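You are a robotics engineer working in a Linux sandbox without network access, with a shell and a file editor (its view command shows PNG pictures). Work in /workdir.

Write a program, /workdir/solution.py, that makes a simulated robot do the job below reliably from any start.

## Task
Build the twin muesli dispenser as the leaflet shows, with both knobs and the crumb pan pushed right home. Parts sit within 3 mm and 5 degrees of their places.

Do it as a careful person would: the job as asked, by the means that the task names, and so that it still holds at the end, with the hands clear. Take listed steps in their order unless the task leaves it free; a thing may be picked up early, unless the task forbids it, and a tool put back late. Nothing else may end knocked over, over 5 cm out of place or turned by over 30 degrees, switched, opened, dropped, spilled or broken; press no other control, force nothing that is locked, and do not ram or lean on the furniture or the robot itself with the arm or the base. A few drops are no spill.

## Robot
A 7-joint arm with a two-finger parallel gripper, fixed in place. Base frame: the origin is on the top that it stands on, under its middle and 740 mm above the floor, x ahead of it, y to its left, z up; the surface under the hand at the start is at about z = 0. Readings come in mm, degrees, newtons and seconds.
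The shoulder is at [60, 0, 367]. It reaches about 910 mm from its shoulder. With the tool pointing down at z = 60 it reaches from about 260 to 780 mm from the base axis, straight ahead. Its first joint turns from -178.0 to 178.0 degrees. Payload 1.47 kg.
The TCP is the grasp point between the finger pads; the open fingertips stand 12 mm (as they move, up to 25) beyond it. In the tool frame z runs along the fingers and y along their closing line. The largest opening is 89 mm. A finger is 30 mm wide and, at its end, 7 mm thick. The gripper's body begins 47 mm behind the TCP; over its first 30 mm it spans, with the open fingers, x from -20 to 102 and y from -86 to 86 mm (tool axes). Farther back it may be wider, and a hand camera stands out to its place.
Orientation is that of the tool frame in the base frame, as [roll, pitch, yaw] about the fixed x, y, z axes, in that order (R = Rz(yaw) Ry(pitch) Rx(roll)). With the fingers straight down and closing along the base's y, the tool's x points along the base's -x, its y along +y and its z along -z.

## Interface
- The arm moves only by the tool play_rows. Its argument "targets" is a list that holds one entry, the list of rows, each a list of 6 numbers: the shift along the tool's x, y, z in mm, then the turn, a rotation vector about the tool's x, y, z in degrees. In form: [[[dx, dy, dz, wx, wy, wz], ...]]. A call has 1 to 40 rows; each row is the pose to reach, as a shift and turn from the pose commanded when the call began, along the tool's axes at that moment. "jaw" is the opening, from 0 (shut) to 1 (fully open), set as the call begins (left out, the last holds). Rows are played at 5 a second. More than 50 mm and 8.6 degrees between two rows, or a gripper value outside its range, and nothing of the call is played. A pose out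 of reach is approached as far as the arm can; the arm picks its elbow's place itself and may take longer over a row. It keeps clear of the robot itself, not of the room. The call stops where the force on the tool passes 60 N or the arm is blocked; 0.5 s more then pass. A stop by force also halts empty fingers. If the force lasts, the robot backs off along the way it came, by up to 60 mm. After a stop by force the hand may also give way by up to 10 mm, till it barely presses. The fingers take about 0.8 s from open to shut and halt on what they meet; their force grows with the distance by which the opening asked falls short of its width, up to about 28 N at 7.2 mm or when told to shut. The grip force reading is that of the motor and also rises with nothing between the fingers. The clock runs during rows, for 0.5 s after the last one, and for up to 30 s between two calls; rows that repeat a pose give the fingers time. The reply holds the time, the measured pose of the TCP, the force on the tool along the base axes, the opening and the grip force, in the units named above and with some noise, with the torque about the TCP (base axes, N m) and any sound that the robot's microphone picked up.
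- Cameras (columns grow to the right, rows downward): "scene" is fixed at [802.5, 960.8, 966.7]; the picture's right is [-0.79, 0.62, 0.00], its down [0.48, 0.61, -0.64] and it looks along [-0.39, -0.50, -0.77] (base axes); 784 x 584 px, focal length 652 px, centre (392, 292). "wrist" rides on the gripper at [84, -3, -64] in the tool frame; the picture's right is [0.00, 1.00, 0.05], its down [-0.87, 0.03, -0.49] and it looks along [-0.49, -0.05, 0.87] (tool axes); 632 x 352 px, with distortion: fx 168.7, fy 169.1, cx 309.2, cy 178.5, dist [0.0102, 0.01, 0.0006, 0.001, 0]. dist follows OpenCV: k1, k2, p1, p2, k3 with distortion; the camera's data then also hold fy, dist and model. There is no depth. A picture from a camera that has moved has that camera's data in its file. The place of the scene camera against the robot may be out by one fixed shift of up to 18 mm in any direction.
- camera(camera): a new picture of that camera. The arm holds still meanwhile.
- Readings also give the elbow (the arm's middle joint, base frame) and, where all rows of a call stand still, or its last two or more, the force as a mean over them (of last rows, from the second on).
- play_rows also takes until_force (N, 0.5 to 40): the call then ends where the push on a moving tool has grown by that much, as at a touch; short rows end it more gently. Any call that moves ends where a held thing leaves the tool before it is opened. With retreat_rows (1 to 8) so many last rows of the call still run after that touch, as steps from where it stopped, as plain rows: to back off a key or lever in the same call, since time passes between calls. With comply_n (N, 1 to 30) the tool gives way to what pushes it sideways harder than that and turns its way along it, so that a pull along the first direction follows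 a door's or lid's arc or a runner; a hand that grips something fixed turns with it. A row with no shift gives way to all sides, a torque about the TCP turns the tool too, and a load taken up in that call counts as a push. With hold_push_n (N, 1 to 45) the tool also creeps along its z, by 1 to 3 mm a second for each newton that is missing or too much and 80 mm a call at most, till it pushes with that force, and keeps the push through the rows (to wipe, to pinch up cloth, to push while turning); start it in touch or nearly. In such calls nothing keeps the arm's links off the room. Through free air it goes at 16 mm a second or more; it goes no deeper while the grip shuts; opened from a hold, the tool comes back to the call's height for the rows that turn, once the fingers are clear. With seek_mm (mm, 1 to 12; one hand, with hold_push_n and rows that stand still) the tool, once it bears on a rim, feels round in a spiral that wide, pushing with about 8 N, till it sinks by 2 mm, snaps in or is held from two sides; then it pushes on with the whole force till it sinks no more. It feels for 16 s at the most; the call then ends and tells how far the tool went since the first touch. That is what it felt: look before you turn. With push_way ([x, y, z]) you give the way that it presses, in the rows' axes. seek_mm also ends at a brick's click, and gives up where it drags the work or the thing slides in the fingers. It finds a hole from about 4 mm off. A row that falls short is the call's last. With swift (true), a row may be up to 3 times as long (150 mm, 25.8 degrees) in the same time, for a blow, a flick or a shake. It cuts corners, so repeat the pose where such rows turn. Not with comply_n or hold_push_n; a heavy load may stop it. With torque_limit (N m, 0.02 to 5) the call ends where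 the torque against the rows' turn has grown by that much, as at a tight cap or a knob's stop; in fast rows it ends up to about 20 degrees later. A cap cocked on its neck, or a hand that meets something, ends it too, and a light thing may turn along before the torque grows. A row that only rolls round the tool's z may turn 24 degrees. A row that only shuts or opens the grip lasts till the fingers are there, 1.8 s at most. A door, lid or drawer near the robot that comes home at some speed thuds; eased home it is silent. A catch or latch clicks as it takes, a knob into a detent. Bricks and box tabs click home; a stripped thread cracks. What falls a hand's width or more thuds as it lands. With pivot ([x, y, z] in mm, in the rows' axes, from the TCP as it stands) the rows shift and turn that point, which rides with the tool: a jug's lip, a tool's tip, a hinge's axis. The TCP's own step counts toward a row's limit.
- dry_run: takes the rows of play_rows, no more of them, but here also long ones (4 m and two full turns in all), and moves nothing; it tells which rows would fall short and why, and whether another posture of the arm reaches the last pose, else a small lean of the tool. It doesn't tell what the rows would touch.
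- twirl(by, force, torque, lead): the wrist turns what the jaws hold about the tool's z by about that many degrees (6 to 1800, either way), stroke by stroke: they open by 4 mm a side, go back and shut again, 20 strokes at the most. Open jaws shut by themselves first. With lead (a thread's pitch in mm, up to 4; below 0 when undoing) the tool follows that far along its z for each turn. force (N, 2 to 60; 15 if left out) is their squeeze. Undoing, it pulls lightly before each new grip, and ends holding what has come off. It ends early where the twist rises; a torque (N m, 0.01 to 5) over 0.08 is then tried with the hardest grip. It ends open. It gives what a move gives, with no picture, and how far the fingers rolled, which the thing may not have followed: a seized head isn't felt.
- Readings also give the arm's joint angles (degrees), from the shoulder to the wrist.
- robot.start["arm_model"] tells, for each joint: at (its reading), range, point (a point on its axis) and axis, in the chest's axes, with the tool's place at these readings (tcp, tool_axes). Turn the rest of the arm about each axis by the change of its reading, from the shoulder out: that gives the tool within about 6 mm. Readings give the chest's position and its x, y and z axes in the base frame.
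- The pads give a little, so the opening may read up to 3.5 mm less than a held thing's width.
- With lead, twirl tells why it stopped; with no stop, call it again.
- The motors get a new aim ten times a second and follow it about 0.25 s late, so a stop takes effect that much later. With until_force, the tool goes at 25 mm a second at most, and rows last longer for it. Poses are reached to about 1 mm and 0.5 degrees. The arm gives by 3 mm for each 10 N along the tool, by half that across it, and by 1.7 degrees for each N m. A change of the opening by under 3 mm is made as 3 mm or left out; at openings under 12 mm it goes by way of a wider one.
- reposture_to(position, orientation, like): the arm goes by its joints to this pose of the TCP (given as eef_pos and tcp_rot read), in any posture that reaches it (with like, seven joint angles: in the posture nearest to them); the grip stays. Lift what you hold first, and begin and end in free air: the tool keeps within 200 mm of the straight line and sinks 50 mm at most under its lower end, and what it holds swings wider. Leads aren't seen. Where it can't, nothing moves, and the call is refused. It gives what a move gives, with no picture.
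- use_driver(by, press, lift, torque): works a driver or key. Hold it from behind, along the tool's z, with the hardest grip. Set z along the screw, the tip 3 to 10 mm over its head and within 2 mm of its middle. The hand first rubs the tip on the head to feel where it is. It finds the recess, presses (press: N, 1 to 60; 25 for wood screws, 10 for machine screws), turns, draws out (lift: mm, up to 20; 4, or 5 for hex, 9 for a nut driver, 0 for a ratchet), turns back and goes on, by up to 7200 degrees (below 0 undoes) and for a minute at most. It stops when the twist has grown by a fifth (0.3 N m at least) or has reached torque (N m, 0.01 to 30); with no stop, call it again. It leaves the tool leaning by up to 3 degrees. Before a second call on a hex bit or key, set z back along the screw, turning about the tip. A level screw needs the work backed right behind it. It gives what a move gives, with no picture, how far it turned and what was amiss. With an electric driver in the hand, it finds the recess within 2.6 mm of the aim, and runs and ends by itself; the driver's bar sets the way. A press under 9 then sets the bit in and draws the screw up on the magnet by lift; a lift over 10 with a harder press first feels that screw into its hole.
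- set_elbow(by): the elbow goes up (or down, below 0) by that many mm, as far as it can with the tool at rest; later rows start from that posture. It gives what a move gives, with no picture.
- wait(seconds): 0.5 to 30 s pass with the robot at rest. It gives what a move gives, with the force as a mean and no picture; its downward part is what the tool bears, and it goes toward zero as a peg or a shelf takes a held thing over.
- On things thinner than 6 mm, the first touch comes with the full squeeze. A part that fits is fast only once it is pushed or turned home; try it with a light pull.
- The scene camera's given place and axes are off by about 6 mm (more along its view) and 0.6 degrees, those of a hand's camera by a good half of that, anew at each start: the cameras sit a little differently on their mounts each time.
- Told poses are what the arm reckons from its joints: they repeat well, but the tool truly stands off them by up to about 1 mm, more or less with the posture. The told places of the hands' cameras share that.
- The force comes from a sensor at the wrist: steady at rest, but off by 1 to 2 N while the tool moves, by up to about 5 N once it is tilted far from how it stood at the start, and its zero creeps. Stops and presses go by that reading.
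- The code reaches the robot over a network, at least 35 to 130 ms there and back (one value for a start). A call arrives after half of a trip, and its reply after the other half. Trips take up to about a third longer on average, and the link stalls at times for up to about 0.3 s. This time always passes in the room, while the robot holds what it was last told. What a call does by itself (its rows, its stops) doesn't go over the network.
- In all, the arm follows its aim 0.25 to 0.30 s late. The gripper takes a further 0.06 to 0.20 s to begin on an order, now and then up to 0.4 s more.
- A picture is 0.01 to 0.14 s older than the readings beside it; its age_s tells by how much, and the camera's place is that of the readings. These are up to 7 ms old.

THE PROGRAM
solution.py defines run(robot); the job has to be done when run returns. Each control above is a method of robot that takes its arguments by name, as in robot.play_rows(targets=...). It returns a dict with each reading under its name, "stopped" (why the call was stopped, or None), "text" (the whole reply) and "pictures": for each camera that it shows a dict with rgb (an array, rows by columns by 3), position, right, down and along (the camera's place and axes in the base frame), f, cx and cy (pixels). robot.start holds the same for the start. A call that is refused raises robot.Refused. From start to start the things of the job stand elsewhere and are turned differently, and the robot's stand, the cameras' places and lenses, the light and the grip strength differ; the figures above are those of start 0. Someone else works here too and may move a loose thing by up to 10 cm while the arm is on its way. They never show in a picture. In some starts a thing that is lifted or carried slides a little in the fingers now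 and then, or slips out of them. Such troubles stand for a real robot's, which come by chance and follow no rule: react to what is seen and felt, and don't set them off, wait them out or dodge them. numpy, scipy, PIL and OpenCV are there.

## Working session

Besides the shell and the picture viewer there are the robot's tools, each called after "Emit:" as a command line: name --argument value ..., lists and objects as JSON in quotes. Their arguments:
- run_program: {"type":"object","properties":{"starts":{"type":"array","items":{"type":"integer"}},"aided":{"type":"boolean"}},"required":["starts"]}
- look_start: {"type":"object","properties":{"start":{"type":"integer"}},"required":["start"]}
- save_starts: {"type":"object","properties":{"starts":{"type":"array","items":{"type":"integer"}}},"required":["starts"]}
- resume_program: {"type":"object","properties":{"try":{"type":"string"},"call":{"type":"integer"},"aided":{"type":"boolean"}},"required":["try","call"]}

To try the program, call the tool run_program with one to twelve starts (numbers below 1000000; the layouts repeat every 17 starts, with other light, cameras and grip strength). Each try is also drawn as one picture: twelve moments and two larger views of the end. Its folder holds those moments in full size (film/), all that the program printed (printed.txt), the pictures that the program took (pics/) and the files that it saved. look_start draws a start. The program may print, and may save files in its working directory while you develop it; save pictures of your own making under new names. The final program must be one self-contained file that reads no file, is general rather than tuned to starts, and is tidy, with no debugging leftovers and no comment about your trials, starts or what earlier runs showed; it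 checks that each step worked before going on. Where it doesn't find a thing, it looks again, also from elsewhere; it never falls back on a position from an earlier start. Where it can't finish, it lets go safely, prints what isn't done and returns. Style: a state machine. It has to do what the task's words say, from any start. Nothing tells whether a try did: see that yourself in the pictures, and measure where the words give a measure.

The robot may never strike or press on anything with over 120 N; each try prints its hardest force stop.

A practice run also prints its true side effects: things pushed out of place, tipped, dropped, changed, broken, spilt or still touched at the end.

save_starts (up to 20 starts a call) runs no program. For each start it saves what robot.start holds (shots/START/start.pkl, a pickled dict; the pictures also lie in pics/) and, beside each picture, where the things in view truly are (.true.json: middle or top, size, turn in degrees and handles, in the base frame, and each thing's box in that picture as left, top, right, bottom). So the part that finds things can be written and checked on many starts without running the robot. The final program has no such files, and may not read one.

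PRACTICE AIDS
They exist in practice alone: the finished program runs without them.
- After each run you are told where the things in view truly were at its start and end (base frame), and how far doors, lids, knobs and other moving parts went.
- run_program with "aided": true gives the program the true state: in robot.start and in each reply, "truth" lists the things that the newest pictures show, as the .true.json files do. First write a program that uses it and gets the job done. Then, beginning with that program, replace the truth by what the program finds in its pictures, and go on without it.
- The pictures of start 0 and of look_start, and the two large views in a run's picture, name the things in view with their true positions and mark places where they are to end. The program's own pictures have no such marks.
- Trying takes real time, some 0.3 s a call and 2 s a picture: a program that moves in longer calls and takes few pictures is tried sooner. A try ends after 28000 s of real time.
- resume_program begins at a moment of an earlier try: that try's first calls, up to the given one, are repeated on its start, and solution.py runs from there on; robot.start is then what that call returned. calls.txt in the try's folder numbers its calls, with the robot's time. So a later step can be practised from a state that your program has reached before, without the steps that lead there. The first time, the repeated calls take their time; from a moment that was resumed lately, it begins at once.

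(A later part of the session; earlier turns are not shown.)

```bash
cd /workdir; cat src/00_head.py src/10_geometry.py src/20_parts.py
```

```text
"""Builds the twin muesli dispenser.

The parts are found by fitting edge models to the pictures of both cameras.
Grasps and paths are planned against those models, every part is fed into its
seat by feel, and each step is checked before the next.  The job itself is the
state machine `Job` at the end of this file.

Units: mm, degrees, newtons.  Poses are 4x4 matrices in the base frame.
"""
import contextlib
import copy
import enum
import functools
import itertools
from collections import Counter, namedtuple

import cv2
import numpy as np
from scipy.spatial import ConvexHull, cKDTree
from scipy.spatial.transform import Rotation
# --------------------------------------------------------------------------
# Poses and solids
# --------------------------------------------------------------------------

def shift(x=0.0, y=0.0, z=0.0):
    pose = np.eye(4)
    pose[:3, 3] = x, y, z
    return pose


def turn(x=0.0, y=0.0, z=0.0):
    """The turn by a rotation vector."""
    pose = np.eye(4)
    pose[:3, :3] = cv2.Rodrigues(np.radians([x, y, z]).astype(float))[0]
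    return pose


def placed(position, axes):
    """The pose with this origin and these x, y and z axes."""
    pose = shift(*position)
    pose[:3, :3] = Rotation.from_matrix(np.transpose(axes)).as_matrix()
    return pose


def inverse(pose):
    return np.linalg.inv(pose)


def carry(pose, points):
    return np.asarray(points, float) @ pose[:3, :3].T + pose[:3, 3]


def turn_vector(pose):
    return Rotation.from_matrix(pose[:3, :3]).as_rotvec(degrees=True)


def heading(pose):
    return np.degrees(np.arctan2(pose[1, 0], pose[0, 0]))


def wrap(angle):
    return (angle + 180.0) % 360.0 - 180.0


def length(vectors):
    return np.linalg.norm(vectors, axis=-1)


def unit(vectors):
    return vectors / np.maximum(length(vectors), 1e-9)[..., None]


def apart(a, b):
    """Distance and angle between two poses."""
    cosine = (np.sum(a[:3, :3] * b[:3, :3]) - 1) / 2
    return length(a[:3, 3] - b[:3, 3]), np.degrees(np.arccos(np.clip(cosine, -1, 1)))


def between(a, b, step, degrees=8.0):
    """Evenly spaced poses after a, up to b."""
    distance, angle = apart(a, b)
    count = int(max(1, np.ceil(distance / step - 1e-6), np.ceil(angle / degrees)))
    vector = turn_vector(inverse(a) @ b)
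    return [shift(*(b[:3, 3] - a[:3, 3]) * k / count) @ a @ turn(*vector * k / count)
            for k in range(1, count + 1)]


def box(x0, x1, y0, y1, z0, z1):
    return np.array(list(itertools.product((x0, x1), (y0, y1), (z0, z1))), float)


def oblong(half_x, half_y, z, corner=0.0):
    """The corners of a level rectangle, rounded if `corner` gives a radius."""
    angles = np.radians(np.linspace(0, 90, 6) if corner else [0])
    return np.array([(sx * (half_x - corner + corner * np.cos(a)),
                      sy * (half_y - corner + corner * np.sin(a)), z)
                     for sx in (-1, 1) for sy in (-1, 1) for a in angles])


def circle(radius, z, sides=32):
    angles = np.arange(sides) * 2 * np.pi / sides
    return np.column_stack([radius * np.cos(angles), radius * np.sin(angles), np.full(sides, z)])


def loft(*rings):
    return np.vstack(rings)


def walls(low, high, thickness):
    """The four walls of a tube between two rectangles, each (half x, half y, z)."""
    solids = []
    for axis, side in itertools.product((0, 1), (-1, 1)):
        rings = loft(*[oblong(x - inset, y - inset, z)
                       for x, y, z in (low, high) for inset in (0, thickness)])
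        solids.append(rings[rings[:, axis] * side > 0])
    return solids


class Body:
    """A union of convex solids, each given by its corners."""

    def __init__(self, solids):
        self.solids = [np.asarray(solid, float) for solid in solids]
        self.hulls = [ConvexHull(solid) for solid in self.solids]
        faces = [hull.equations[np.unique(hull.equations.round(3), axis=0, return_index=True)[1]]
                 for hull in self.hulls]
        self.planes = np.vstack(faces)
        self.first_plane = np.cumsum([0] + [len(f) for f in faces[:-1]])
        self.corners = np.vstack(self.solids)
        self.wrapping = np.unique(ConvexHull(self.corners).equations.round(3), axis=0)
        self.middle = (self.corners.min(0) + self.corners.max(0)) / 2
        self.radius = length(self.corners - self.middle).max()

    def distance(self, points):
        """A lower bound of each point's distance from the body; below zero inside."""
        heights = points @ self.planes[:, :3].T + self.planes[:, 3]
        return np.maximum.reduceat(heights, self.first_plane, axis=-1).min(-1)

    def hides(self, points, eye):
        """Which of the points the body hides from the eye."""
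        start = points @ self.planes[:, :3].T + self.planes[:, 3] + 0.08
        slope = (eye - points) @ self.planes[:, :3].T
        slope[np.abs(slope) < 1e-9] = 1e-9
        crossing = -start / slope
        enters = np.maximum.reduceat(np.where(slope < 0, crossing, 0), self.first_plane, axis=1)
        leaves = np.minimum.reduceat(np.where(slope > 0, crossing, 1), self.first_plane, axis=1)
        return (enters < leaves).any(1)

    def edges(self):
        """Each edge as (index of one corner, of the other, both faces' normals)."""
        offset = 0
        for hull in self.hulls:
            normals = hull.equations[:, :3]
            for face, neighbours in enumerate(hull.neighbors):
                for k, other in enumerate(neighbours):
                    if other > face and normals[face] @ normals[other] < 0.9999:
                        a, b = np.delete(hull.simplices[face], k) + offset
                        yield a, b, normals[face], normals[other]
            offset += len(hull.points)

    def skin(self, spacing):
        """Points that cover the body's surface."""
        points = []
        for hull in self.hulls:
            for triangle in hull.points[hull.simplices]:
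                n = int(np.ceil(length(triangle - np.roll(triangle, 1, 0)).max() / spacing * 1.5))
                i, j = np.triu_indices(n + 1)
                points.append(np.column_stack([i, j - i, n - j]) / n @ triangle)
        rims = [np.linspace(self.corners[a], self.corners[b],
                            int(length(self.corners[a] - self.corners[b]) / spacing * 1.5) + 2)
                for a, b, _, _ in self.edges()]
        points = np.vstack([self.corners] + rims + points)
        return points[np.unique((points / spacing).round(), axis=0, return_index=True)[1]]


class Outline:
    """Points along the edges of a body, to be matched with edges in pictures."""

    def __init__(self, body, spacing):
        rows = []
        for a, b, one, other in body.edges():
            span = length(body.corners[a] - body.corners[b])
            count = int(min(round(span / spacing + 0.2), 12 + span / spacing / 4))
            rows += [(a, b, (k + 0.5) / count, *one, *other, span / count) for k in range(count)]
        rows = np.array(rows)
        a, b = body.corners[rows[:, 0].astype(int)], body.corners[rows[:, 1].astype(int)]
        points, ways = a + (b - a) * rows[:, 2:3], unit(b - a)
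        one, other = rows[:, 3:6], rows[:, 6:9]

        # Edges inside the union, or where two solids join flush, do not show.
        angles = (np.arange(24) + 0.5) * np.pi / 12
        around = (np.cos(angles)[:, None, None] * one
                  + np.sin(angles)[:, None, None] * np.cross(ways, one))
        filled = (body.distance(points + 0.2 * around) < 0).sum(0)
        sharp = np.sum(one * other, 1) < np.cos(np.radians(25))
        shows = np.where(sharp, (filled != 12) & (filled < 24), filled <= 12)
        keep = np.flatnonzero(shows)
        keep = keep[np.sort(np.unique(points[keep].round(1), axis=0, return_index=True)[1])]
        self.points, self.ways, self.sharp = points[keep], ways[keep], sharp[keep]
        self.one, self.other, self.spans = one[keep], other[keep], rows[keep, 9]

    def showing(self, eye):
        """Which points lie on a sharp edge or on the silhouette of a round face."""
        sight = eye - self.points
        return self.sharp | (np.sum(sight * self.one, 1) * np.sum(sight * self.other, 1) < 0)
# --------------------------------------------------------------------------
# The things on the table, at nominal size
# --------------------------------------------------------------------------

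# A way to hold a part.  `frame` is the place between the pads (y: the closing
# line, z: along the fingers), about whose y the tool may lean.  `bites` are
# the lengths by which the fingertips may pass that place, the best first.  A
# `shallow` grip takes the edges of a flat thing with the pads' foremost corners.
Grip = namedtuple("Grip", "frame width bites cost shallow", defaults=[False])

SAME, HALF_TURN, DOWN = np.eye(4), turn(z=180), turn(x=180)


class Shape:
    """One kind of thing.

    `twins` are the turns that leave it looking the same, `rests` the ways in
    which it can lie (the usual one first), and `hue` names its colour.  Other things
    can lie on its `ledges`, each given by its middle, half its width and half its depth.
    What tips over easily is given a wider `berth` by the hand.
    """

    def __init__(self, solids, spacing, twins=(SAME,), rests=(SAME,), grips=(), hue=None,
                 clear=False, ledges=(), berth=0):
        self.body = Body(solids)
        self.twins, self.grips, self.hue, self.clear, self.ledges = twins, grips, hue, clear, ledges
        self.rests = [shift(z=-carry(rest, self.body.corners)[:, 2].min())
                      @ shift(*-carry(rest, self.body.middle)[:2]) @ rest for rest in rests]
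        self.outline = Outline(self.body, spacing)
        self.skin = self.body.skin(max(4.0, 1.4 * spacing))
        self.bounds = self.skin + berth * np.sign(self.skin - self.body.middle)
        cloud = np.random.default_rng(0).uniform(self.skin.min(0), self.skin.max(0), (600, 3))
        self.core = cloud[self.body.distance(cloud) < 0][:60]


def stand_shape():
    solids = [box(-160, 160, -85, 85, 0, 8.5), box(-160, 160, 61, 71.5, 8.5, 111.6),
              box(-160, 160, -35, -7, 111.6, 125), box(-160, 160, 27, 71.5, 111.6, 125),
              box(-48, 48, -7, 27, 111.6, 125)]
    for side in (-1, 1):
        solids += [box(side * 88, side * 160, -7, 27, 111.6, 125),
                   box(side * 106.7, side * 112.7, -85, 58, 8.5, 16.5)]
        solids += [wall + (side * 128.2, -24, 0)
                   for wall in walls((28.7, 5.6, 125), (28.7, 5.6, 137), 3)]
    return Shape(solids, 4, ledges=[((0, 18, 125), 160, 53), ((0, 0, 8.5), 160, 85)])


def pan_shape():
    rim = loft(oblong(104, 54, 4.5), oblong(100, 50, 4.5), oblong(105, 55, 14), oblong(102.5, 52.5, 14))
    solids = [box(-104, 104, -54, 54, 0, 4.5), box(-25, 25, -54.5, -50.5, 2, 36.3)]
    solids += [rim[rim[:, axis] * side > 0] for axis in (0, 1) for side in (-1, 1)]
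    return Shape(solids, 2.5, grips=[Grip(shift(0, -52.5, 27) @ DOWN, 4, (10, 4), 0)])


def tag_shape(hue):
    solids = [loft(oblong(24, 1.2, 0), oblong(25, 2, 2), oblong(25, 2, 45))]
    grips = [Grip(shift(x, 0, 38) @ DOWN, 4, (15, 8, 3), abs(x)) for x in (0, -12, 12, -24, 24)]
    grips += [Grip(shift(z=35) @ turn(z=90) @ DOWN, 50, (10,), 30)]
    grips += [Grip(shift(0, 4, z) @ turn(x=90) @ turn(z=90), 50, (4,), 40 + abs(z - 34), True) for z in (34, 40, 22, 8)]
    grips += [Grip(shift(x, 4, 22.5) @ turn(x=90), 45, (4,), 60 + abs(x), True) for x in (0, -18, 18)]
    return Shape(solids, 1.5, (SAME, HALF_TURN), (SAME, turn(x=90)), grips, hue, berth=2.5)


def chute_shape():
    solids = [loft(oblong(17.4, 14.4, 0), oblong(19.4, 16.4, 3), oblong(19.4, 16.4, 24)),
              box(-28, 28, -23, 23, 24, 27)]
    for side in (-1, 1):
        solids += [box(side * 25, side * 28, -23, 23, 24, 94), box(-28, 28, side * 20, side * 23, 24, 45.5)]
        solids += [box(end * 8.6, end * 28, side * 20, side * 23, 45.5, 94) for end in (-1, 1)]
    grips = [Grip(shift(z=76) @ turn(z=90) @ DOWN, 56, (16, 6, -4), 0), Grip(shift(z=76) @ DOWN, 46, (16, 6, -4), 3)]
    grips += [Grip(shift(26.5, 0, 86) @ turn(z=90) @ DOWN, 3, (10, 4), 20),
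              Grip(shift(0, 21.5, 86) @ DOWN, 3, (10, 4), 20)]
    return Shape(solids, 2, (SAME, HALF_TURN), (SAME, turn(x=90), turn(y=90), DOWN), grips, "red")


def wheel_shape():
    """Its axle lies along y."""
    solids = [carry(turn(x=90), loft(circle(8, -28), circle(8, 28)))]
    solids += [carry(turn(y=angle), box(-22.5, 22.5, -18.5, 18.5, -1.5, 1.5)) for angle in (0, 60, 120)]
    twins = [turn(y=angle) @ end for angle in range(0, 360, 60) for end in (SAME, HALF_TURN)]
    grips = [Grip(DOWN, 56, (11, 8), 0), Grip(turn(x=90), 40.5, (11,), 15), Grip(turn(z=90) @ DOWN, 45, (11,), 20)]
    return Shape(solids, 2, twins, (SAME, turn(x=90)), grips, "blue")


def knob_shape():
    """Its shaft points along y, from the outer face of its head."""
    shaft = carry(turn(z=30), loft(circle(4.6, 24, 6), circle(4.6, 67, 6), circle(2.7, 72, 6)))
    solids = [loft(circle(9, 0), circle(9, 0.8)), loft(circle(15.5, 0.8), circle(15.5, 24)), shaft]
    grips = [Grip(shift(y=y) @ turn(y=roll) @ turn(z=90) @ DOWN, 31.5, (9, 5), cost + abs(roll) / 10)
             for roll in (0, -15, 15, 30) for y, cost in ((1, 0), (12, 10))]
    return Shape([carry(turn(x=-90), solid) for solid in solids], 1.5,
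                 [turn(y=angle) for angle in range(0, 360, 60)], (SAME, turn(x=90)), grips, "dark")


def hopper_shape():
    solids = [box(-24.4, 24.4, -19.4, 19.4, 0, 17), loft(oblong(24.4, 19.4, 17), oblong(55, 42.5, 48.5))]
    solids += walls((55, 42.5, 48.5), (55, 42.5, 149), 3)
    grips = [Grip(shift(x, 41, 134) @ DOWN, 3, (15, 6), abs(x) / 3) for x in (0, -20, 20)]
    grips += [Grip(shift(53.5, y, 134) @ turn(z=90) @ DOWN, 3, (15, 6), 4 + abs(y) / 3) for y in (0, -12, 12)]
    grips += [Grip(shift(z=-4) @ turn(z=angle), width, (11, 6), 20) for angle, width in ((0, 38.8), (90, 48.8))]
    return Shape(solids, 2.5, (SAME, HALF_TURN), (SAME, turn(x=90), turn(y=90)), grips, clear=True)


def lid_shape():
    solids = [loft(oblong(49.3, 36.8, 0), oblong(51.3, 38.8, 2), oblong(51.3, 38.8, 8)),
              box(-57, 57, -44.5, 44.5, 8, 11),
              loft(circle(6, 11), circle(6, 22)), loft(circle(11, 22), circle(11, 33))]
    grips = [Grip(shift(z=27.5) @ turn(z=angle) @ DOWN, 22, (11, 5), 0) for angle in range(0, 180, 15)]
    return Shape(solids, 2, (SAME, HALF_TURN), grips=grips, ledges=[((0, 0, 11), 57, 44)])


def rest_shape():
    solids = [box(-56.5, 56.5, -40, 40, 0, 6), box(-53.2, -25.2, 19.2, 28.4, 6, 17),
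              box(-53.2, -44.2, 19.2, 28.4, 17, 23), box(-34.2, -25.2, 19.2, 28.4, 17, 23)]
    solids += [wall + (25.7, -20.3, 0) for wall in walls((28.6, 5.6, 6), (28.6, 5.6, 18), 3)]
    return Shape(solids, 3, hue="wood", ledges=[((0, 0, 6), 60, 44)])


def holder_shape():
    solids = [box(-50, 50, -40, 40, 0, 5.5)] + walls((35.5, 30.8, 5.5), (35.5, 30.8, 23), 10.3)
    return Shape(solids, 3, (SAME, HALF_TURN), (SAME, DOWN), hue="wood")


def leaflet_shape():
    board = loft(oblong(221.5, 1.5, 0) + (0, -100, 0), oblong(221.5, 1.5, 280) + (0, 50, 0))
    return Shape([box(-221.5, 221.5, -101.5, 101.5, 0, 3), board], 8)


SHAPES = {
    "stand": stand_shape(), "pan": pan_shape(),
    "muesli tag": tag_shape("green"), "granola tag": tag_shape("orange"),
    "chute": chute_shape(), "wheel": wheel_shape(), "knob": knob_shape(),
    "hopper": hopper_shape(), "lid": lid_shape(), "rest": rest_shape(), "holder": holder_shape(),
    "leaflet": leaflet_shape(),
}

# The leaflet's steps.  Each part has its `seat` on the stand (x: to the right as
# seen from the front, y: to the back) and goes `into` another.  Where the hand has
# no room at the seat, it sets the part down `short` of it, to the front.  The
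# `legs` lead from there out into the open; the part comes in along them.
Step = namedtuple("Step", "label part seat into legs short", defaults=[0])
SIDES = (("left", -68), ("right", 68))
STEPS = [
    Step("crumb pan", "pan", shift(0, 5, 10), "stand", [(0, 0, 21), (0, -60, 0)], 55),
    Step("muesli tag", "muesli tag", shift(-128.2, -24, 125), "stand", [(0, 0, 26)]),
    Step("granola tag", "granola tag", shift(128.2, -24, 125), "stand", [(0, 0, 26)]),
    *[Step(f"{side} chute", "chute", shift(x, 10, 101), "stand", [(0, 0, 38)]) for side, x in SIDES],
    *[Step(f"{side} wheel", "wheel", shift(x, 10, 154.5), f"{side} chute", [(0, 0, 76)]) for side, x in SIDES],
    *[Step(f"{side} knob", "knob", shift(x, -40.5, 154.5), f"{side} wheel", [(0, -57, 0)]) for side, x in SIDES],
    *[Step(f"{side} hopper", "hopper", shift(x, 10, 181), f"{side} chute", [(0, 0, 28)]) for side, x in SIDES],
    *[Step(f"{side} lid", "lid", shift(x, 10, 322), f"{side} hopper", [(0, 0, 22)]) for side, x in SIDES],
]
# The parts that are pushed home, and the point on each that takes the push.
PUSH_POINTS = {"pan": (0, -54.5, 20), "knob": (0, 0, 0)}


class Thing:
    """A shape at a place and a size."""

    def __init__(self, name, pose, size=1.0, body=None, askew=False):
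        self.name, self.pose, self.size = name, pose, size
        self.shape = SHAPES.get(name)
        self.body = body or self.shape.body
        self.askew = askew  # whether it leans on something, rather than lying in one of its ways
        self.views, self.score = [], 0  # the best pictures of it at this place, and how well they show it

    def at(self, pose):
        return Thing(self.name, pose, self.size, self.body, self.askew)

    def world(self, points):
        return carry(self.pose, np.asarray(points, float) * self.size)

    def local(self, points):
        return carry(inverse(self.pose), points) / self.size

    def frame(self, nominal):
        """Where a pose that is given on the nominal shape lies."""
        return self.pose @ shift(*nominal[:3, 3] * (self.size - 1)) @ nominal

    @property
    def middle(self):
        return self.world(self.body.middle)

    @property
    def foot(self):
        return self.world(self.body.corners)[:, 2].min()

    def hides(self, points, eye):
        """Which of the points it hides from the eye."""
        rays, middle = unit(points - eye), self.middle - eye
        near = length(middle - (rays @ middle)[:, None] * rays) < self.body.radius * self.size
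        if near.any():
            near[near] = self.body.hides(self.local(points[near]), self.local(eye))
        return near
```

```bash
cd /workdir; cat src/25_robot.py src/40_arm.py src/30_vision.py
```

```text
# --------------------------------------------------------------------------
# The robot's own shape and kinematics
# --------------------------------------------------------------------------

WIDEST = 88.8


def fingertip(gap):
    """How far the fingertips stand beyond the TCP at this opening."""
    return np.sqrt(55**2 - (gap / 2 - 8.95) ** 2) - 30.04


def finger_solids(gap):
    tip, half, solids = fingertip(gap), gap / 2, []
    for side in (-1, 1):
        for half_x, start, end, inner, outer in ((16, 41, 0, 0.9, 6.9), (8, 48, 8, 6.9, 13.9)):
            plate = loft(*[oblong(half_x, (start - end) / 2, side * (half + y), 4) for y in (inner, outer)])
            solids.append(plate[:, [0, 2, 1]] + (0, 0, tip - (start + end) / 2))
    return solids


@functools.lru_cache(maxsize=None)
def hand_body(gap, lens=None):
    """The gripper, with room to spare except on the fingers; with `lens`, its fittings too."""
    tip, half, solids = fingertip(gap), gap / 2, finger_solids(gap)
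    out, back = np.interp(gap, (0, 44, 89), (54, 75, 88)), np.interp(gap, (0, 44, 89), (-41, -52, -72))
    links = [(13, -76), (half + 3, tip - 42), (half + 17, tip - 39), (half + 35, tip - 57),
             (out, back + 7), (out, back - 12), (44, -100)]
    solids += [np.array([(x, side * y, z) for y, z in links for x in (-16.5, 16.5)]) for side in (-1, 1)]
    solids += [loft(oblong(28, 42, -46), oblong(39, 54, -95), oblong(39, 54, -155)),
               loft(circle(44, -155, 8), oblong(20, 56, -160), oblong(20, 56, -185), circle(46, -290, 8))]
    if lens:
        solids += [box(-62, -28, -19, 19, -130, -77), box(-12, 31, -18, 18, -42, 8) + lens,
                   loft(box(-5, 15, -10, 10, -42, -20) + lens, box(30, 42, -10, 10, -135, -110))]
    return Body(solids)


@functools.lru_cache(maxsize=None)
def hand_skin(gap, lens):
    return hand_body(gap, lens).skin(18)


def rod(a, b, radius):
    ball = unit(np.array([p for p in itertools.product((-1.0, 0, 1), repeat=3) if any(p)])) * radius
    return loft(ball + a, ball + b)


PEDESTAL = Thing("pedestal", SAME, body=Body(
    [box(-140, 147, -134, 213, 65, 101), loft(circle(46, 100, 8), circle(46, 900, 8)) + (-100, 170, 0)]))


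class Chain:
    """The arm's kinematics.  Its methods take any number of postures at once."""

    def __init__(self, start):
        model, chest = start["arm_model"], placed(start["chest position"], start["chest axes"])
        self.zero, self.tool = np.array(model["at"]), chest @ placed(model["tcp"], model["tool_axes"])
        self.low, self.high = np.transpose(model["range"]) + [[5], [-5]]
        self.points = carry(chest, model["point"])
        self.axes = unit(np.array(model["axis"]) @ chest[:3, :3].T)
        self.crossers = np.array([np.cross(np.eye(3), axis) for axis in self.axes])
        self.shoulder = self.points[0]

    def place(self, joints):
        """The tool's pose, and a point on each joint's axis with that axis."""
        angles = np.radians(joints - self.zero)[..., None, None]
        links = np.tile(np.eye(4), joints.shape + (1, 1))
        links[..., :3, :3] += (np.sin(angles) * self.crossers
                               + (1 - np.cos(angles)) * (self.crossers @ self.crossers))
        links[..., :3, 3] = self.points - (links[..., :3, :3] @ self.points[..., None])[..., 0]
        for k in range(1, 7):
            links[..., k, :, :] = links[..., k - 1, :, :] @ links[..., k, :, :]
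        points = (links[..., :3, :3] @ self.points[..., None])[..., 0] + links[..., :3, 3]
        return links[..., 6, :, :] @ self.tool, points, (links[..., :3, :3] @ self.axes[..., None])[..., 0]

    def solve(self, pose, joints, rounds=25):
        """The postures next to `joints` that reach the pose, and which of them do."""
        for _ in range(rounds):
            tool, points, axes = self.place(joints)
            twist = Rotation.from_matrix(pose[:3, :3] @ tool[..., :3, :3].swapaxes(-1, -2)).as_rotvec()
            error = np.concatenate([(pose[:3, 3] - tool[..., :3, 3]) / 300, twist], -1)
            reached = length(error) < 2e-3
            if reached.all():
                break
            slopes = np.concatenate([np.cross(axes, tool[..., None, :3, 3] - points) / 300, axes], -1)
            step = slopes @ np.linalg.solve(slopes.swapaxes(-1, -2) @ slopes + 1e-3 * np.eye(6),
                                            error[..., None])
            step = np.degrees(step[..., 0])
            joints = joints + step / np.maximum(1, np.abs(step).max(-1, keepdims=True) / 25)
            joints[..., 6] = wrap(joints[..., 6])
            joints[..., :6] = np.clip(joints[..., :6], self.low[:6], self.high[:6])
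        return joints, reached & (joints[..., 6] > self.low[6]) & (joints[..., 6] < self.high[6])

    def postures(self, pose):
        """The postures that reach a pose, the easiest first."""
        wrist = carry(pose, (0, 0, -247)) - self.shoulder
        if length(wrist) > 725:
            return []
        bearing = self.bearing(carry(pose, (0, 0, -120)))
        roll = wrap(bearing + 90 - np.degrees(np.arctan2(-pose[1, 1], -pose[0, 1])))
        seeds = [(bearing + swivel, 25, -swivel, 135, flip, bend, wrap(roll - flip)) for swivel in (0, -50, 50)
                 for flip, bend in ((0, 40), (-90, 10), (90, 10), (-160, -15), (160, -15))]
        joints, reached = self.solve(pose, np.array(seeds, float))
        return sorted(joints[reached], key=self.strain)

    def follow(self, poses, joints):
        """The postures along a path, as far as the arm can follow it smoothly."""
        postures = []
        for pose in poses:
            after, reached = self.solve(pose, joints, 8)
            if not reached or np.abs(after - joints).max() > 20:
                break
            joints = after
            postures.append(joints)
        return postures

    def strain(self, joints):
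        """How awkward a posture is: twisted, or close to the end of a joint."""
        room = np.minimum(joints - self.low, self.high - joints) - (0, 0, 0, 25 * (joints[3] < 90), 0, 0, 0)
        return (np.abs(joints) @ (0, 0, 0.12, 0, 0.06, 0, 0.01) + 15 * (abs(joints[4]) > 100)
                + 0.7 * np.maximum(0, 15 - room).sum())

    def bearing(self, point):
        return np.degrees(np.arctan2(*(point - self.shoulder)[1::-1]))

    def around(self, bearing, radius, height):
        """A level frame at this place, its x pointing away from the shoulder."""
        return shift(*self.shoulder[:2]) @ turn(z=bearing) @ shift(radius, 0, height)

    def limbs(self, joints):
        """The upper arm, the elbow, the forearm and the wrist, each as (one end, the other, radius)."""
        tool, points, axes = self.place(joints)
        shoulder, _, upper, elbow, wrist = np.moveaxis(points, -2, 0)[:5]
        forearm = wrist - 330 * axes[..., 4, :]
        return [(shoulder, upper, 60), (elbow, forearm, 70), (forearm, wrist, 62),
                (wrist, tool[..., :3, 3] - 247 * tool[..., :3, 2], 62)]
# --------------------------------------------------------------------------
# Moving the arm
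# --------------------------------------------------------------------------

class Stuck(Exception):
    """A move that cannot be made, or was cut short."""


def pose_of(reply):
    pose = shift(*reply["eef_pos"])
    pose[:3, :3] = Rotation.from_euler("xyz", reply["tcp_rot"], degrees=True).as_matrix()
    return pose


class Arm:
    """The robot's controls.  `pose` is where the tool is, `aim` where it was told to be."""

    def __init__(self, robot):
        self.robot = robot
        self.take(robot.start, pose_of(robot.start))
        self.chain = Chain(robot.start)
        lens = carry(inverse(self.pose), robot.start["pictures"]["wrist"]["position"])
        self.lens = tuple(lens.round())
        self.mounts = {"wrist": np.eye(4), "scene": np.eye(4)}

    def take(self, reply, aim):
        """Keeps a call's readings, and raises Stuck if it did not get to its aim."""
        self.pose, self.joints = pose_of(reply), np.array(reply["joint angles"], float)
        self.gap, self.force = reply["finger_gap"], np.array(reply["force"], float)
        self.aim = aim
        if reply["stopped"] or max(apart(aim, self.pose)) > 8:
            self.aim = self.pose
            raise Stuck(reply["stopped"] or "the arm fell short")

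    def rows(self, poses):
        steps = [inverse(self.aim) @ pose for pose in poses]
        return [[step[:3, 3].tolist() + turn_vector(step).tolist() for step in steps]]

    def trace(self, poses, **options):
        """Goes through the poses, one a row."""
        poses = poses + poses[-1:]
        for first in range(0, len(poses), 40):
            batch = poses[first:first + 40]
            self.take(self.robot.play_rows(targets=self.rows(batch), **options), batch[-1])

    def move(self, target, step=30.0, **options):
        """Goes straight to the target, `step` mm a row."""
        self.trace(between(self.aim, target, step), **options)

    def move_by(self, offset, step=30.0, **options):
        self.move(shift(*offset) @ self.aim, step, **options)

    def inch(self, offset, arrived):
        """Repeats a tiny step, a limited number of times, until `arrived()` holds."""
        for _ in range(16):
            if not arrived():
                self.move_by(offset)

    def settle(self, target):
        """Goes the last bit to the target, making up for the play in the joints."""
        for _ in range(3):
            if max(apart(target, self.pose)) > 0.35:
                self.move(target @ inverse(self.pose) @ self.aim, 6)

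    def swing(self, joints, pose=None):
        """Goes by the joints to a posture, in legs that are short enough to be foreseen."""
        pose = self.chain.place(joints)[0] if pose is None else pose
        stops, last = [(joints, pose)], self.joints
        while stops:
            joints, pose = stops[-1]
            stride = np.abs((joints - last) / (55, 55, 55, 55, 60, 60, 130)).max()
            if stride < 1:
                angles = Rotation.from_matrix(pose[:3, :3]).as_euler("xyz", degrees=True)
                try:
                    self.take(self.robot.reposture_to(position=pose[:3, 3].tolist(),
                                                      orientation=angles.tolist(), like=joints.tolist()), pose)
                    last = stops.pop()[0]
                    continue
                except self.robot.Refused:
                    if stride < 0.15:
                        self.move(pose)
                        last = stops.pop()[0]
                        continue
            halfway = (joints + last) / 2
            stops.append((halfway, self.chain.place(halfway)[0]))

    def seek(self, way):
        """Presses lightly along `way` and feels round until the held part sinks in."""
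        reply = self.robot.play_rows(targets=self.rows([self.aim] * 3), hold_push_n=5, seek_mm=4,
                                     push_way=(way @ self.aim[:3, :3]).tolist())
        self.take({**reply, "stopped": None}, pose_of(reply))

    def open_to(self, gap):
        """Sets the opening and waits for the fingers."""
        self.trace([self.aim] * 5, jaw=float(np.clip(gap / WIDEST, 0, 1)))

    def look(self, camera):
        """A new picture, with the parts of the robot that may be in its way."""
        parts = [Thing("hand", self.pose, body=hand_body(round(self.gap))), PEDESTAL]
        limbs = [rod(self.chain.shoulder * (1, 1, 0.4), self.chain.shoulder, 65)]
        if camera == "scene":
            parts[0].body = hand_body(round(self.gap), self.lens)
            limbs += [rod(*limb) for limb in self.chain.limbs(self.joints)]
        parts.append(Thing("arm", SAME, body=Body(limbs)))
        return View(self.robot.camera(camera=camera)["pictures"][camera], camera, self.mounts, parts)
# --------------------------------------------------------------------------
# Pictures and edge fitting
# --------------------------------------------------------------------------

# Colours, by the logs of red over green, of blue over green, and of green over its surroundings.
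HUES = {
    "red": lambda red, blue, light: ramp(red, 0.4, 0.7) * ramp(red + 2 * blue, -0.1, 0.3),
    "blue": lambda red, blue, light: ramp(blue - red, 0.45, 0.8) * ramp(blue, 0.05, 0.2),
    "green": lambda red, blue, light: ramp(-red, 0.05, 0.25) * ramp(-blue, 0.1, 0.35),
    "orange": lambda red, blue, light: ramp(red, 0.25, 0.6) * ramp(-blue, 0.2, 0.5),
    "wood": lambda red, blue, light: ramp(red, -0.02, 0.08) * ramp(-blue, 0.1, 0.25),
    "dark": lambda red, blue, light: ramp(-light, 0.15, 0.6) * 0.45,
}


def sample(image, pixels):
    """Bilinear values of an image at an array of pixels of any shape."""
    flat = pixels.reshape(-1, 2).astype(np.float32)
    padded = np.vstack([flat, np.zeros((-len(flat) % 1024 or 1024, 2), np.float32)])
    values = cv2.remap(image, padded.reshape(-1, 1024, 2), None, cv2.INTER_LINEAR,
                       borderMode=cv2.BORDER_REPLICATE)
    return values.reshape(len(padded), -1)[:len(flat)].reshape(pixels.shape[:-1] + image.shape[2:])


def ramp(values, start, end):
    return np.clip((values - start) / (end - start), 0, 1)


class View:
    """One picture.  `mounts` holds the corrections to the cameras' told places."""

    SLANTS = 12

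    def __init__(self, picture, camera, mounts, robot_parts):
        self.camera, self.mounts, self.robot_parts = camera, mounts, robot_parts
        self.told = placed(picture["position"], [picture["right"], picture["down"], picture["along"]])
        self.focal = picture["f"]
        self.lens = np.array([(self.focal, 0, picture["cx"]),
                              (0, picture.get("fy", self.focal), picture["cy"]), (0, 0, 1)], float)
        self.extent = picture["rgb"].shape[1::-1]
        maps = cv2.initUndistortRectifyMap(self.lens, np.array(picture.get("dist", [0] * 5), float),
                                           None, self.lens, self.extent, cv2.CV_32FC1)
        self.rgb = cv2.remap(np.ascontiguousarray(picture["rgb"], np.uint8), *maps, cv2.INTER_CUBIC,
                             borderMode=cv2.BORDER_REPLICATE)
        self.tone = cv2.GaussianBlur(np.sqrt((self.rgb + np.float32(10)) * 255), (0, 0), 0.55)
        self.hues, self.source = {}, None

    @property
    def eye(self):
        return (self.told @ self.mounts[self.camera])[:3, 3]

    @property
    def matrix(self):
        return self.lens @ inverse(self.told @ self.mounts[self.camera])[:3]

    def project(self, points):
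        """The points' pixels, and which of them lie in the picture."""
        rays = carry(self.matrix, points)
        pixels = rays[..., :2] / np.maximum(rays[..., 2:], 1.0)
        inside = ((pixels > 5) & (pixels + 6 < self.extent)).all(-1) & (rays[..., 2] > 15)
        return pixels, inside & (length(pixels - self.lens[:2, 2]) < 1.5 * self.focal)

    def sees(self, points, things):
        """Which points are in the picture and hidden neither by the robot nor by the things."""
        seen = self.project(points)[1]
        for blocker in [*things, *self.robot_parts]:
            if seen.any() and not (blocker.shape and blocker.shape.clear):
                seen[seen] = ~blocker.hides(points[seen], self.eye)
        return seen

    def detail(self, points):
        """Pixels per mm at these points."""
        return self.focal / length(points - self.eye)

    def edge_points(self, thing, others=()):
        """Indices, pixels and pixel normals of the thing's edge points that are in sight."""
        outline = thing.shape.outline
        index = np.flatnonzero(outline.showing(thing.local(self.eye)))
        points = thing.world(outline.points[index])
        pixels = self.project(points)[0]
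        along = self.project(thing.world(outline.points[index] + outline.ways[index]))[0] - pixels
        seen = length(along) > 0.3 * self.detail(points)
        seen &= self.sees(points, [thing, *(other for other in others if other is not thing)])
        return index[seen], pixels[seen], unit(along[seen]) @ [[0, 1], [-1, 0]]

    def hue(self, name):
        """How well each pixel has this colour, from 0 to 255."""
        if name not in self.hues:
            logs = 2 * np.log(self.tone)
            chroma = logs[..., ::2] - logs[..., 1:2]
            red, blue = np.moveaxis(chroma - np.median(chroma[::8, ::8], (0, 1)), -1, 0)
            light = logs[..., 1] - cv2.blur(logs[..., 1], (61, 61))
            self.hues[name] = (255 * HUES[name](red, blue, light)).astype(np.uint8)
        return self.hues[name]

    def hue_near(self, name, points):
        """How well the best patch close to each point has this colour, from 0 to 1."""
        patches = cv2.dilate(cv2.blur(self.hue(name), (5, 5)), np.ones((15, 15), np.uint8))
        return sample(patches, self.project(points)[0]) / 255

    def lines(self):
        """For each slant, how clearly an edge runs that way through each pixel (0 to 255)."""
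        x, y = np.meshgrid(*[np.arange(-4.0, 5)] * 2)
        slopes = []
        for angle in np.arange(self.SLANTS) * np.pi / self.SLANTS:
            along, across = x * np.cos(angle) + y * np.sin(angle), y * np.cos(angle) - x * np.sin(angle)
            kernel = across * np.exp(-along**2 / 8 - across**2 / 0.9)
            slope = cv2.filter2D(self.tone, -1, kernel / np.sum(kernel * across))
            slopes.append(np.sqrt(cv2.transform(slope * slope, np.ones((1, 3)))))
        steepest = np.max(slopes, 0)
        grain = np.clip(3 * np.percentile(steepest[::4, ::4], 35), 1.5, 4)
        noise = np.maximum(grain, 2 * cv2.erode(steepest, np.ones((9, 9), np.uint8)))  # shadows fade slowly
        return np.array([
            255 * slope**2 / (slope**2 + noise**2) * (slope > 0.88 * steepest)
            * (slope > 0.75 * cv2.dilate(slope, np.ones((3, 3), np.uint8))) for slope in slopes], np.uint8)

    def near_lines(self):
        """The same, widened by some pixels and less what mere clutter would give."""
        wide = [cv2.GaussianBlur(cv2.dilate(lines, np.ones((3, 3), np.uint8)), (0, 0), 1.3)
                for lines in self.lines]
        return np.array([(lines - 0.6 * cv2.blur(lines, (21, 21))) / 2 for lines in wide], np.int8)

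    def cells(self, columns, rows, right, down):
        """The flat indices into `lines` for edges that run (right, down) at these pixels."""
        slants = cv2.phase(right, down).reshape(right.shape) * np.float32(self.SLANTS / np.pi) + 0.5
        width, height = self.extent
        index = slants.astype(np.int32) % self.SLANTS * height + np.clip(rows + 0.5, 0, height - 1).astype(np.int32)
        return index * width + np.clip(columns + 0.5, 0, width - 1).astype(np.int32)

    def edge_strength(self, pixels, normals):
        """How clearly an edge runs through or right beside each pixel, from 0 to 1."""
        columns, rows = np.moveaxis(pixels + np.multiply.outer((-0.6, 0, 0.6), normals), -1, 0)
        return self.lines.take(self.cells(columns, rows, -normals[:, 1], normals[:, 0].copy())).max(0) / 255

    def glare(self, pixels):
        """How washed out the picture is around each pixel, from 0 to 1."""
        around = sample(self.rgb, pixels + np.array([[(-2, -2)], [(-2, 2)], [(2, -2)], [(2, 2)]]))
        return ramp(around.min((0, 2)), 225, 248)

    def without(self, things):
        """A copy in which the edges of these things count for little."""
        known = np.zeros(self.lines.shape, np.uint8)
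        for thing in things:
            index, _, normals = self.edge_points(thing, things)
            if len(index):
                outline, share = thing.shape.outline, np.linspace(-0.5, 0.5, 15)[:, None, None]
                points = outline.points[index] + share * outline.ways[index] * outline.spans[index, None]
                columns, rows = np.moveaxis(self.project(thing.world(points))[0], -1, 0)
                known.put(self.cells(columns, rows, -normals[:, 1], normals[:, 0].copy()), 1)
        known |= np.roll(known, 1, 0) | np.roll(known, -1, 0)
        known = np.array([cv2.dilate(layer, np.ones((3, 3), np.uint8)) for layer in known], bool)
        rest = copy.copy(self)
        rest.source = self
        rest.lines = np.where(known, np.minimum(self.lines, 70), self.lines)
        rest.near_lines = np.where(known, np.minimum(self.near_lines, 15), self.near_lines)
        return rest

    def nearest_edges(self, pixels, normals, reach):
        """Per pixel: how far along its normal the likeliest edge is, and how clear (0 to 1)."""
        across = np.arange(-np.ceil(reach) - 1.5, np.ceil(reach) + 1.6, 0.5)
        tangents = normals @ [[0, 1], [-1, 0]]
        grid = (pixels[:, None, None] + across[:, None, None] * normals[:, None, None]
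                + np.arange(-3, 3.1, 1.5)[:, None] * tangents[:, None, None])
        profile = sample(self.tone, grid).mean(2)
        slope = length(profile[:, 2:] - profile[:, :-2])
        before, here, after = slope[:, :-2], slope[:, 1:-1], slope[:, 2:]
        offsets = across[2:-2] + 0.25 * (after - before) / np.maximum(2 * here - before - after, 1e-3)
        floor = np.maximum(3.0, 0.3 * cv2.dilate(slope, np.ones((1, 13), np.uint8))[:, 1:-1])
        clear = np.where((here >= before) & (here > after), here**2 / (here**2 + floor**2), 0)
        best = np.argmax(clear * np.exp(-(offsets / reach) ** 2), 1)
        rows = np.arange(len(pixels))
        return np.clip(offsets[rows, best], -2 * reach, 2 * reach), clear[rows, best]


def fit_edges(pairs, others, apply, spreads, reaches):
    """Draws the edges of (thing, view) pairs onto those in the pictures.

    `apply(values)` sets the unknowns, `spreads` says how far each may be off,
    and `reaches` lists the search width in pixels for each round.
    """
    steps = np.diag(np.array(spreads, float))[np.flatnonzero(spreads)]
    amounts = np.zeros(len(steps))
    for reach in reaches:
        apply(amounts @ steps)
        matches, errors, weights = [], [], []
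        for thing, view in pairs:
            index, pixels, normals = view.edge_points(thing, others)
            if len(index):
                offsets, clear = view.nearest_edges(pixels, normals, reach)
                matches.append((thing, view, index, pixels, normals))
                errors.append(offsets)
                weights.append(clear**2)
        if not matches:
            break
        errors, weights, columns = np.concatenate(errors), np.concatenate(weights), []
        weights /= max(1, weights.sum() / 40 / len(matches))  # points on one edge err alike
        for step in steps:
            apply(amounts @ steps + step * 1e-3)
            columns.append(np.concatenate([
                np.sum((view.project(thing.world(thing.shape.outline.points[index]))[0] - pixels)
                       * normals, 1) for thing, view, index, pixels, normals in matches]) * 1e3)
        slopes, change = np.column_stack(columns), np.zeros(len(steps))
        for _ in range(4):
            robust = weights / (1 + ((errors - slopes @ change) / (0.4 * reach)) ** 2) ** 2
            change = np.linalg.solve(slopes.T * robust @ slopes + np.eye(len(steps)),
                                     slopes.T * robust @ errors - amounts)
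        amounts = amounts + change
    apply(amounts @ steps)
```

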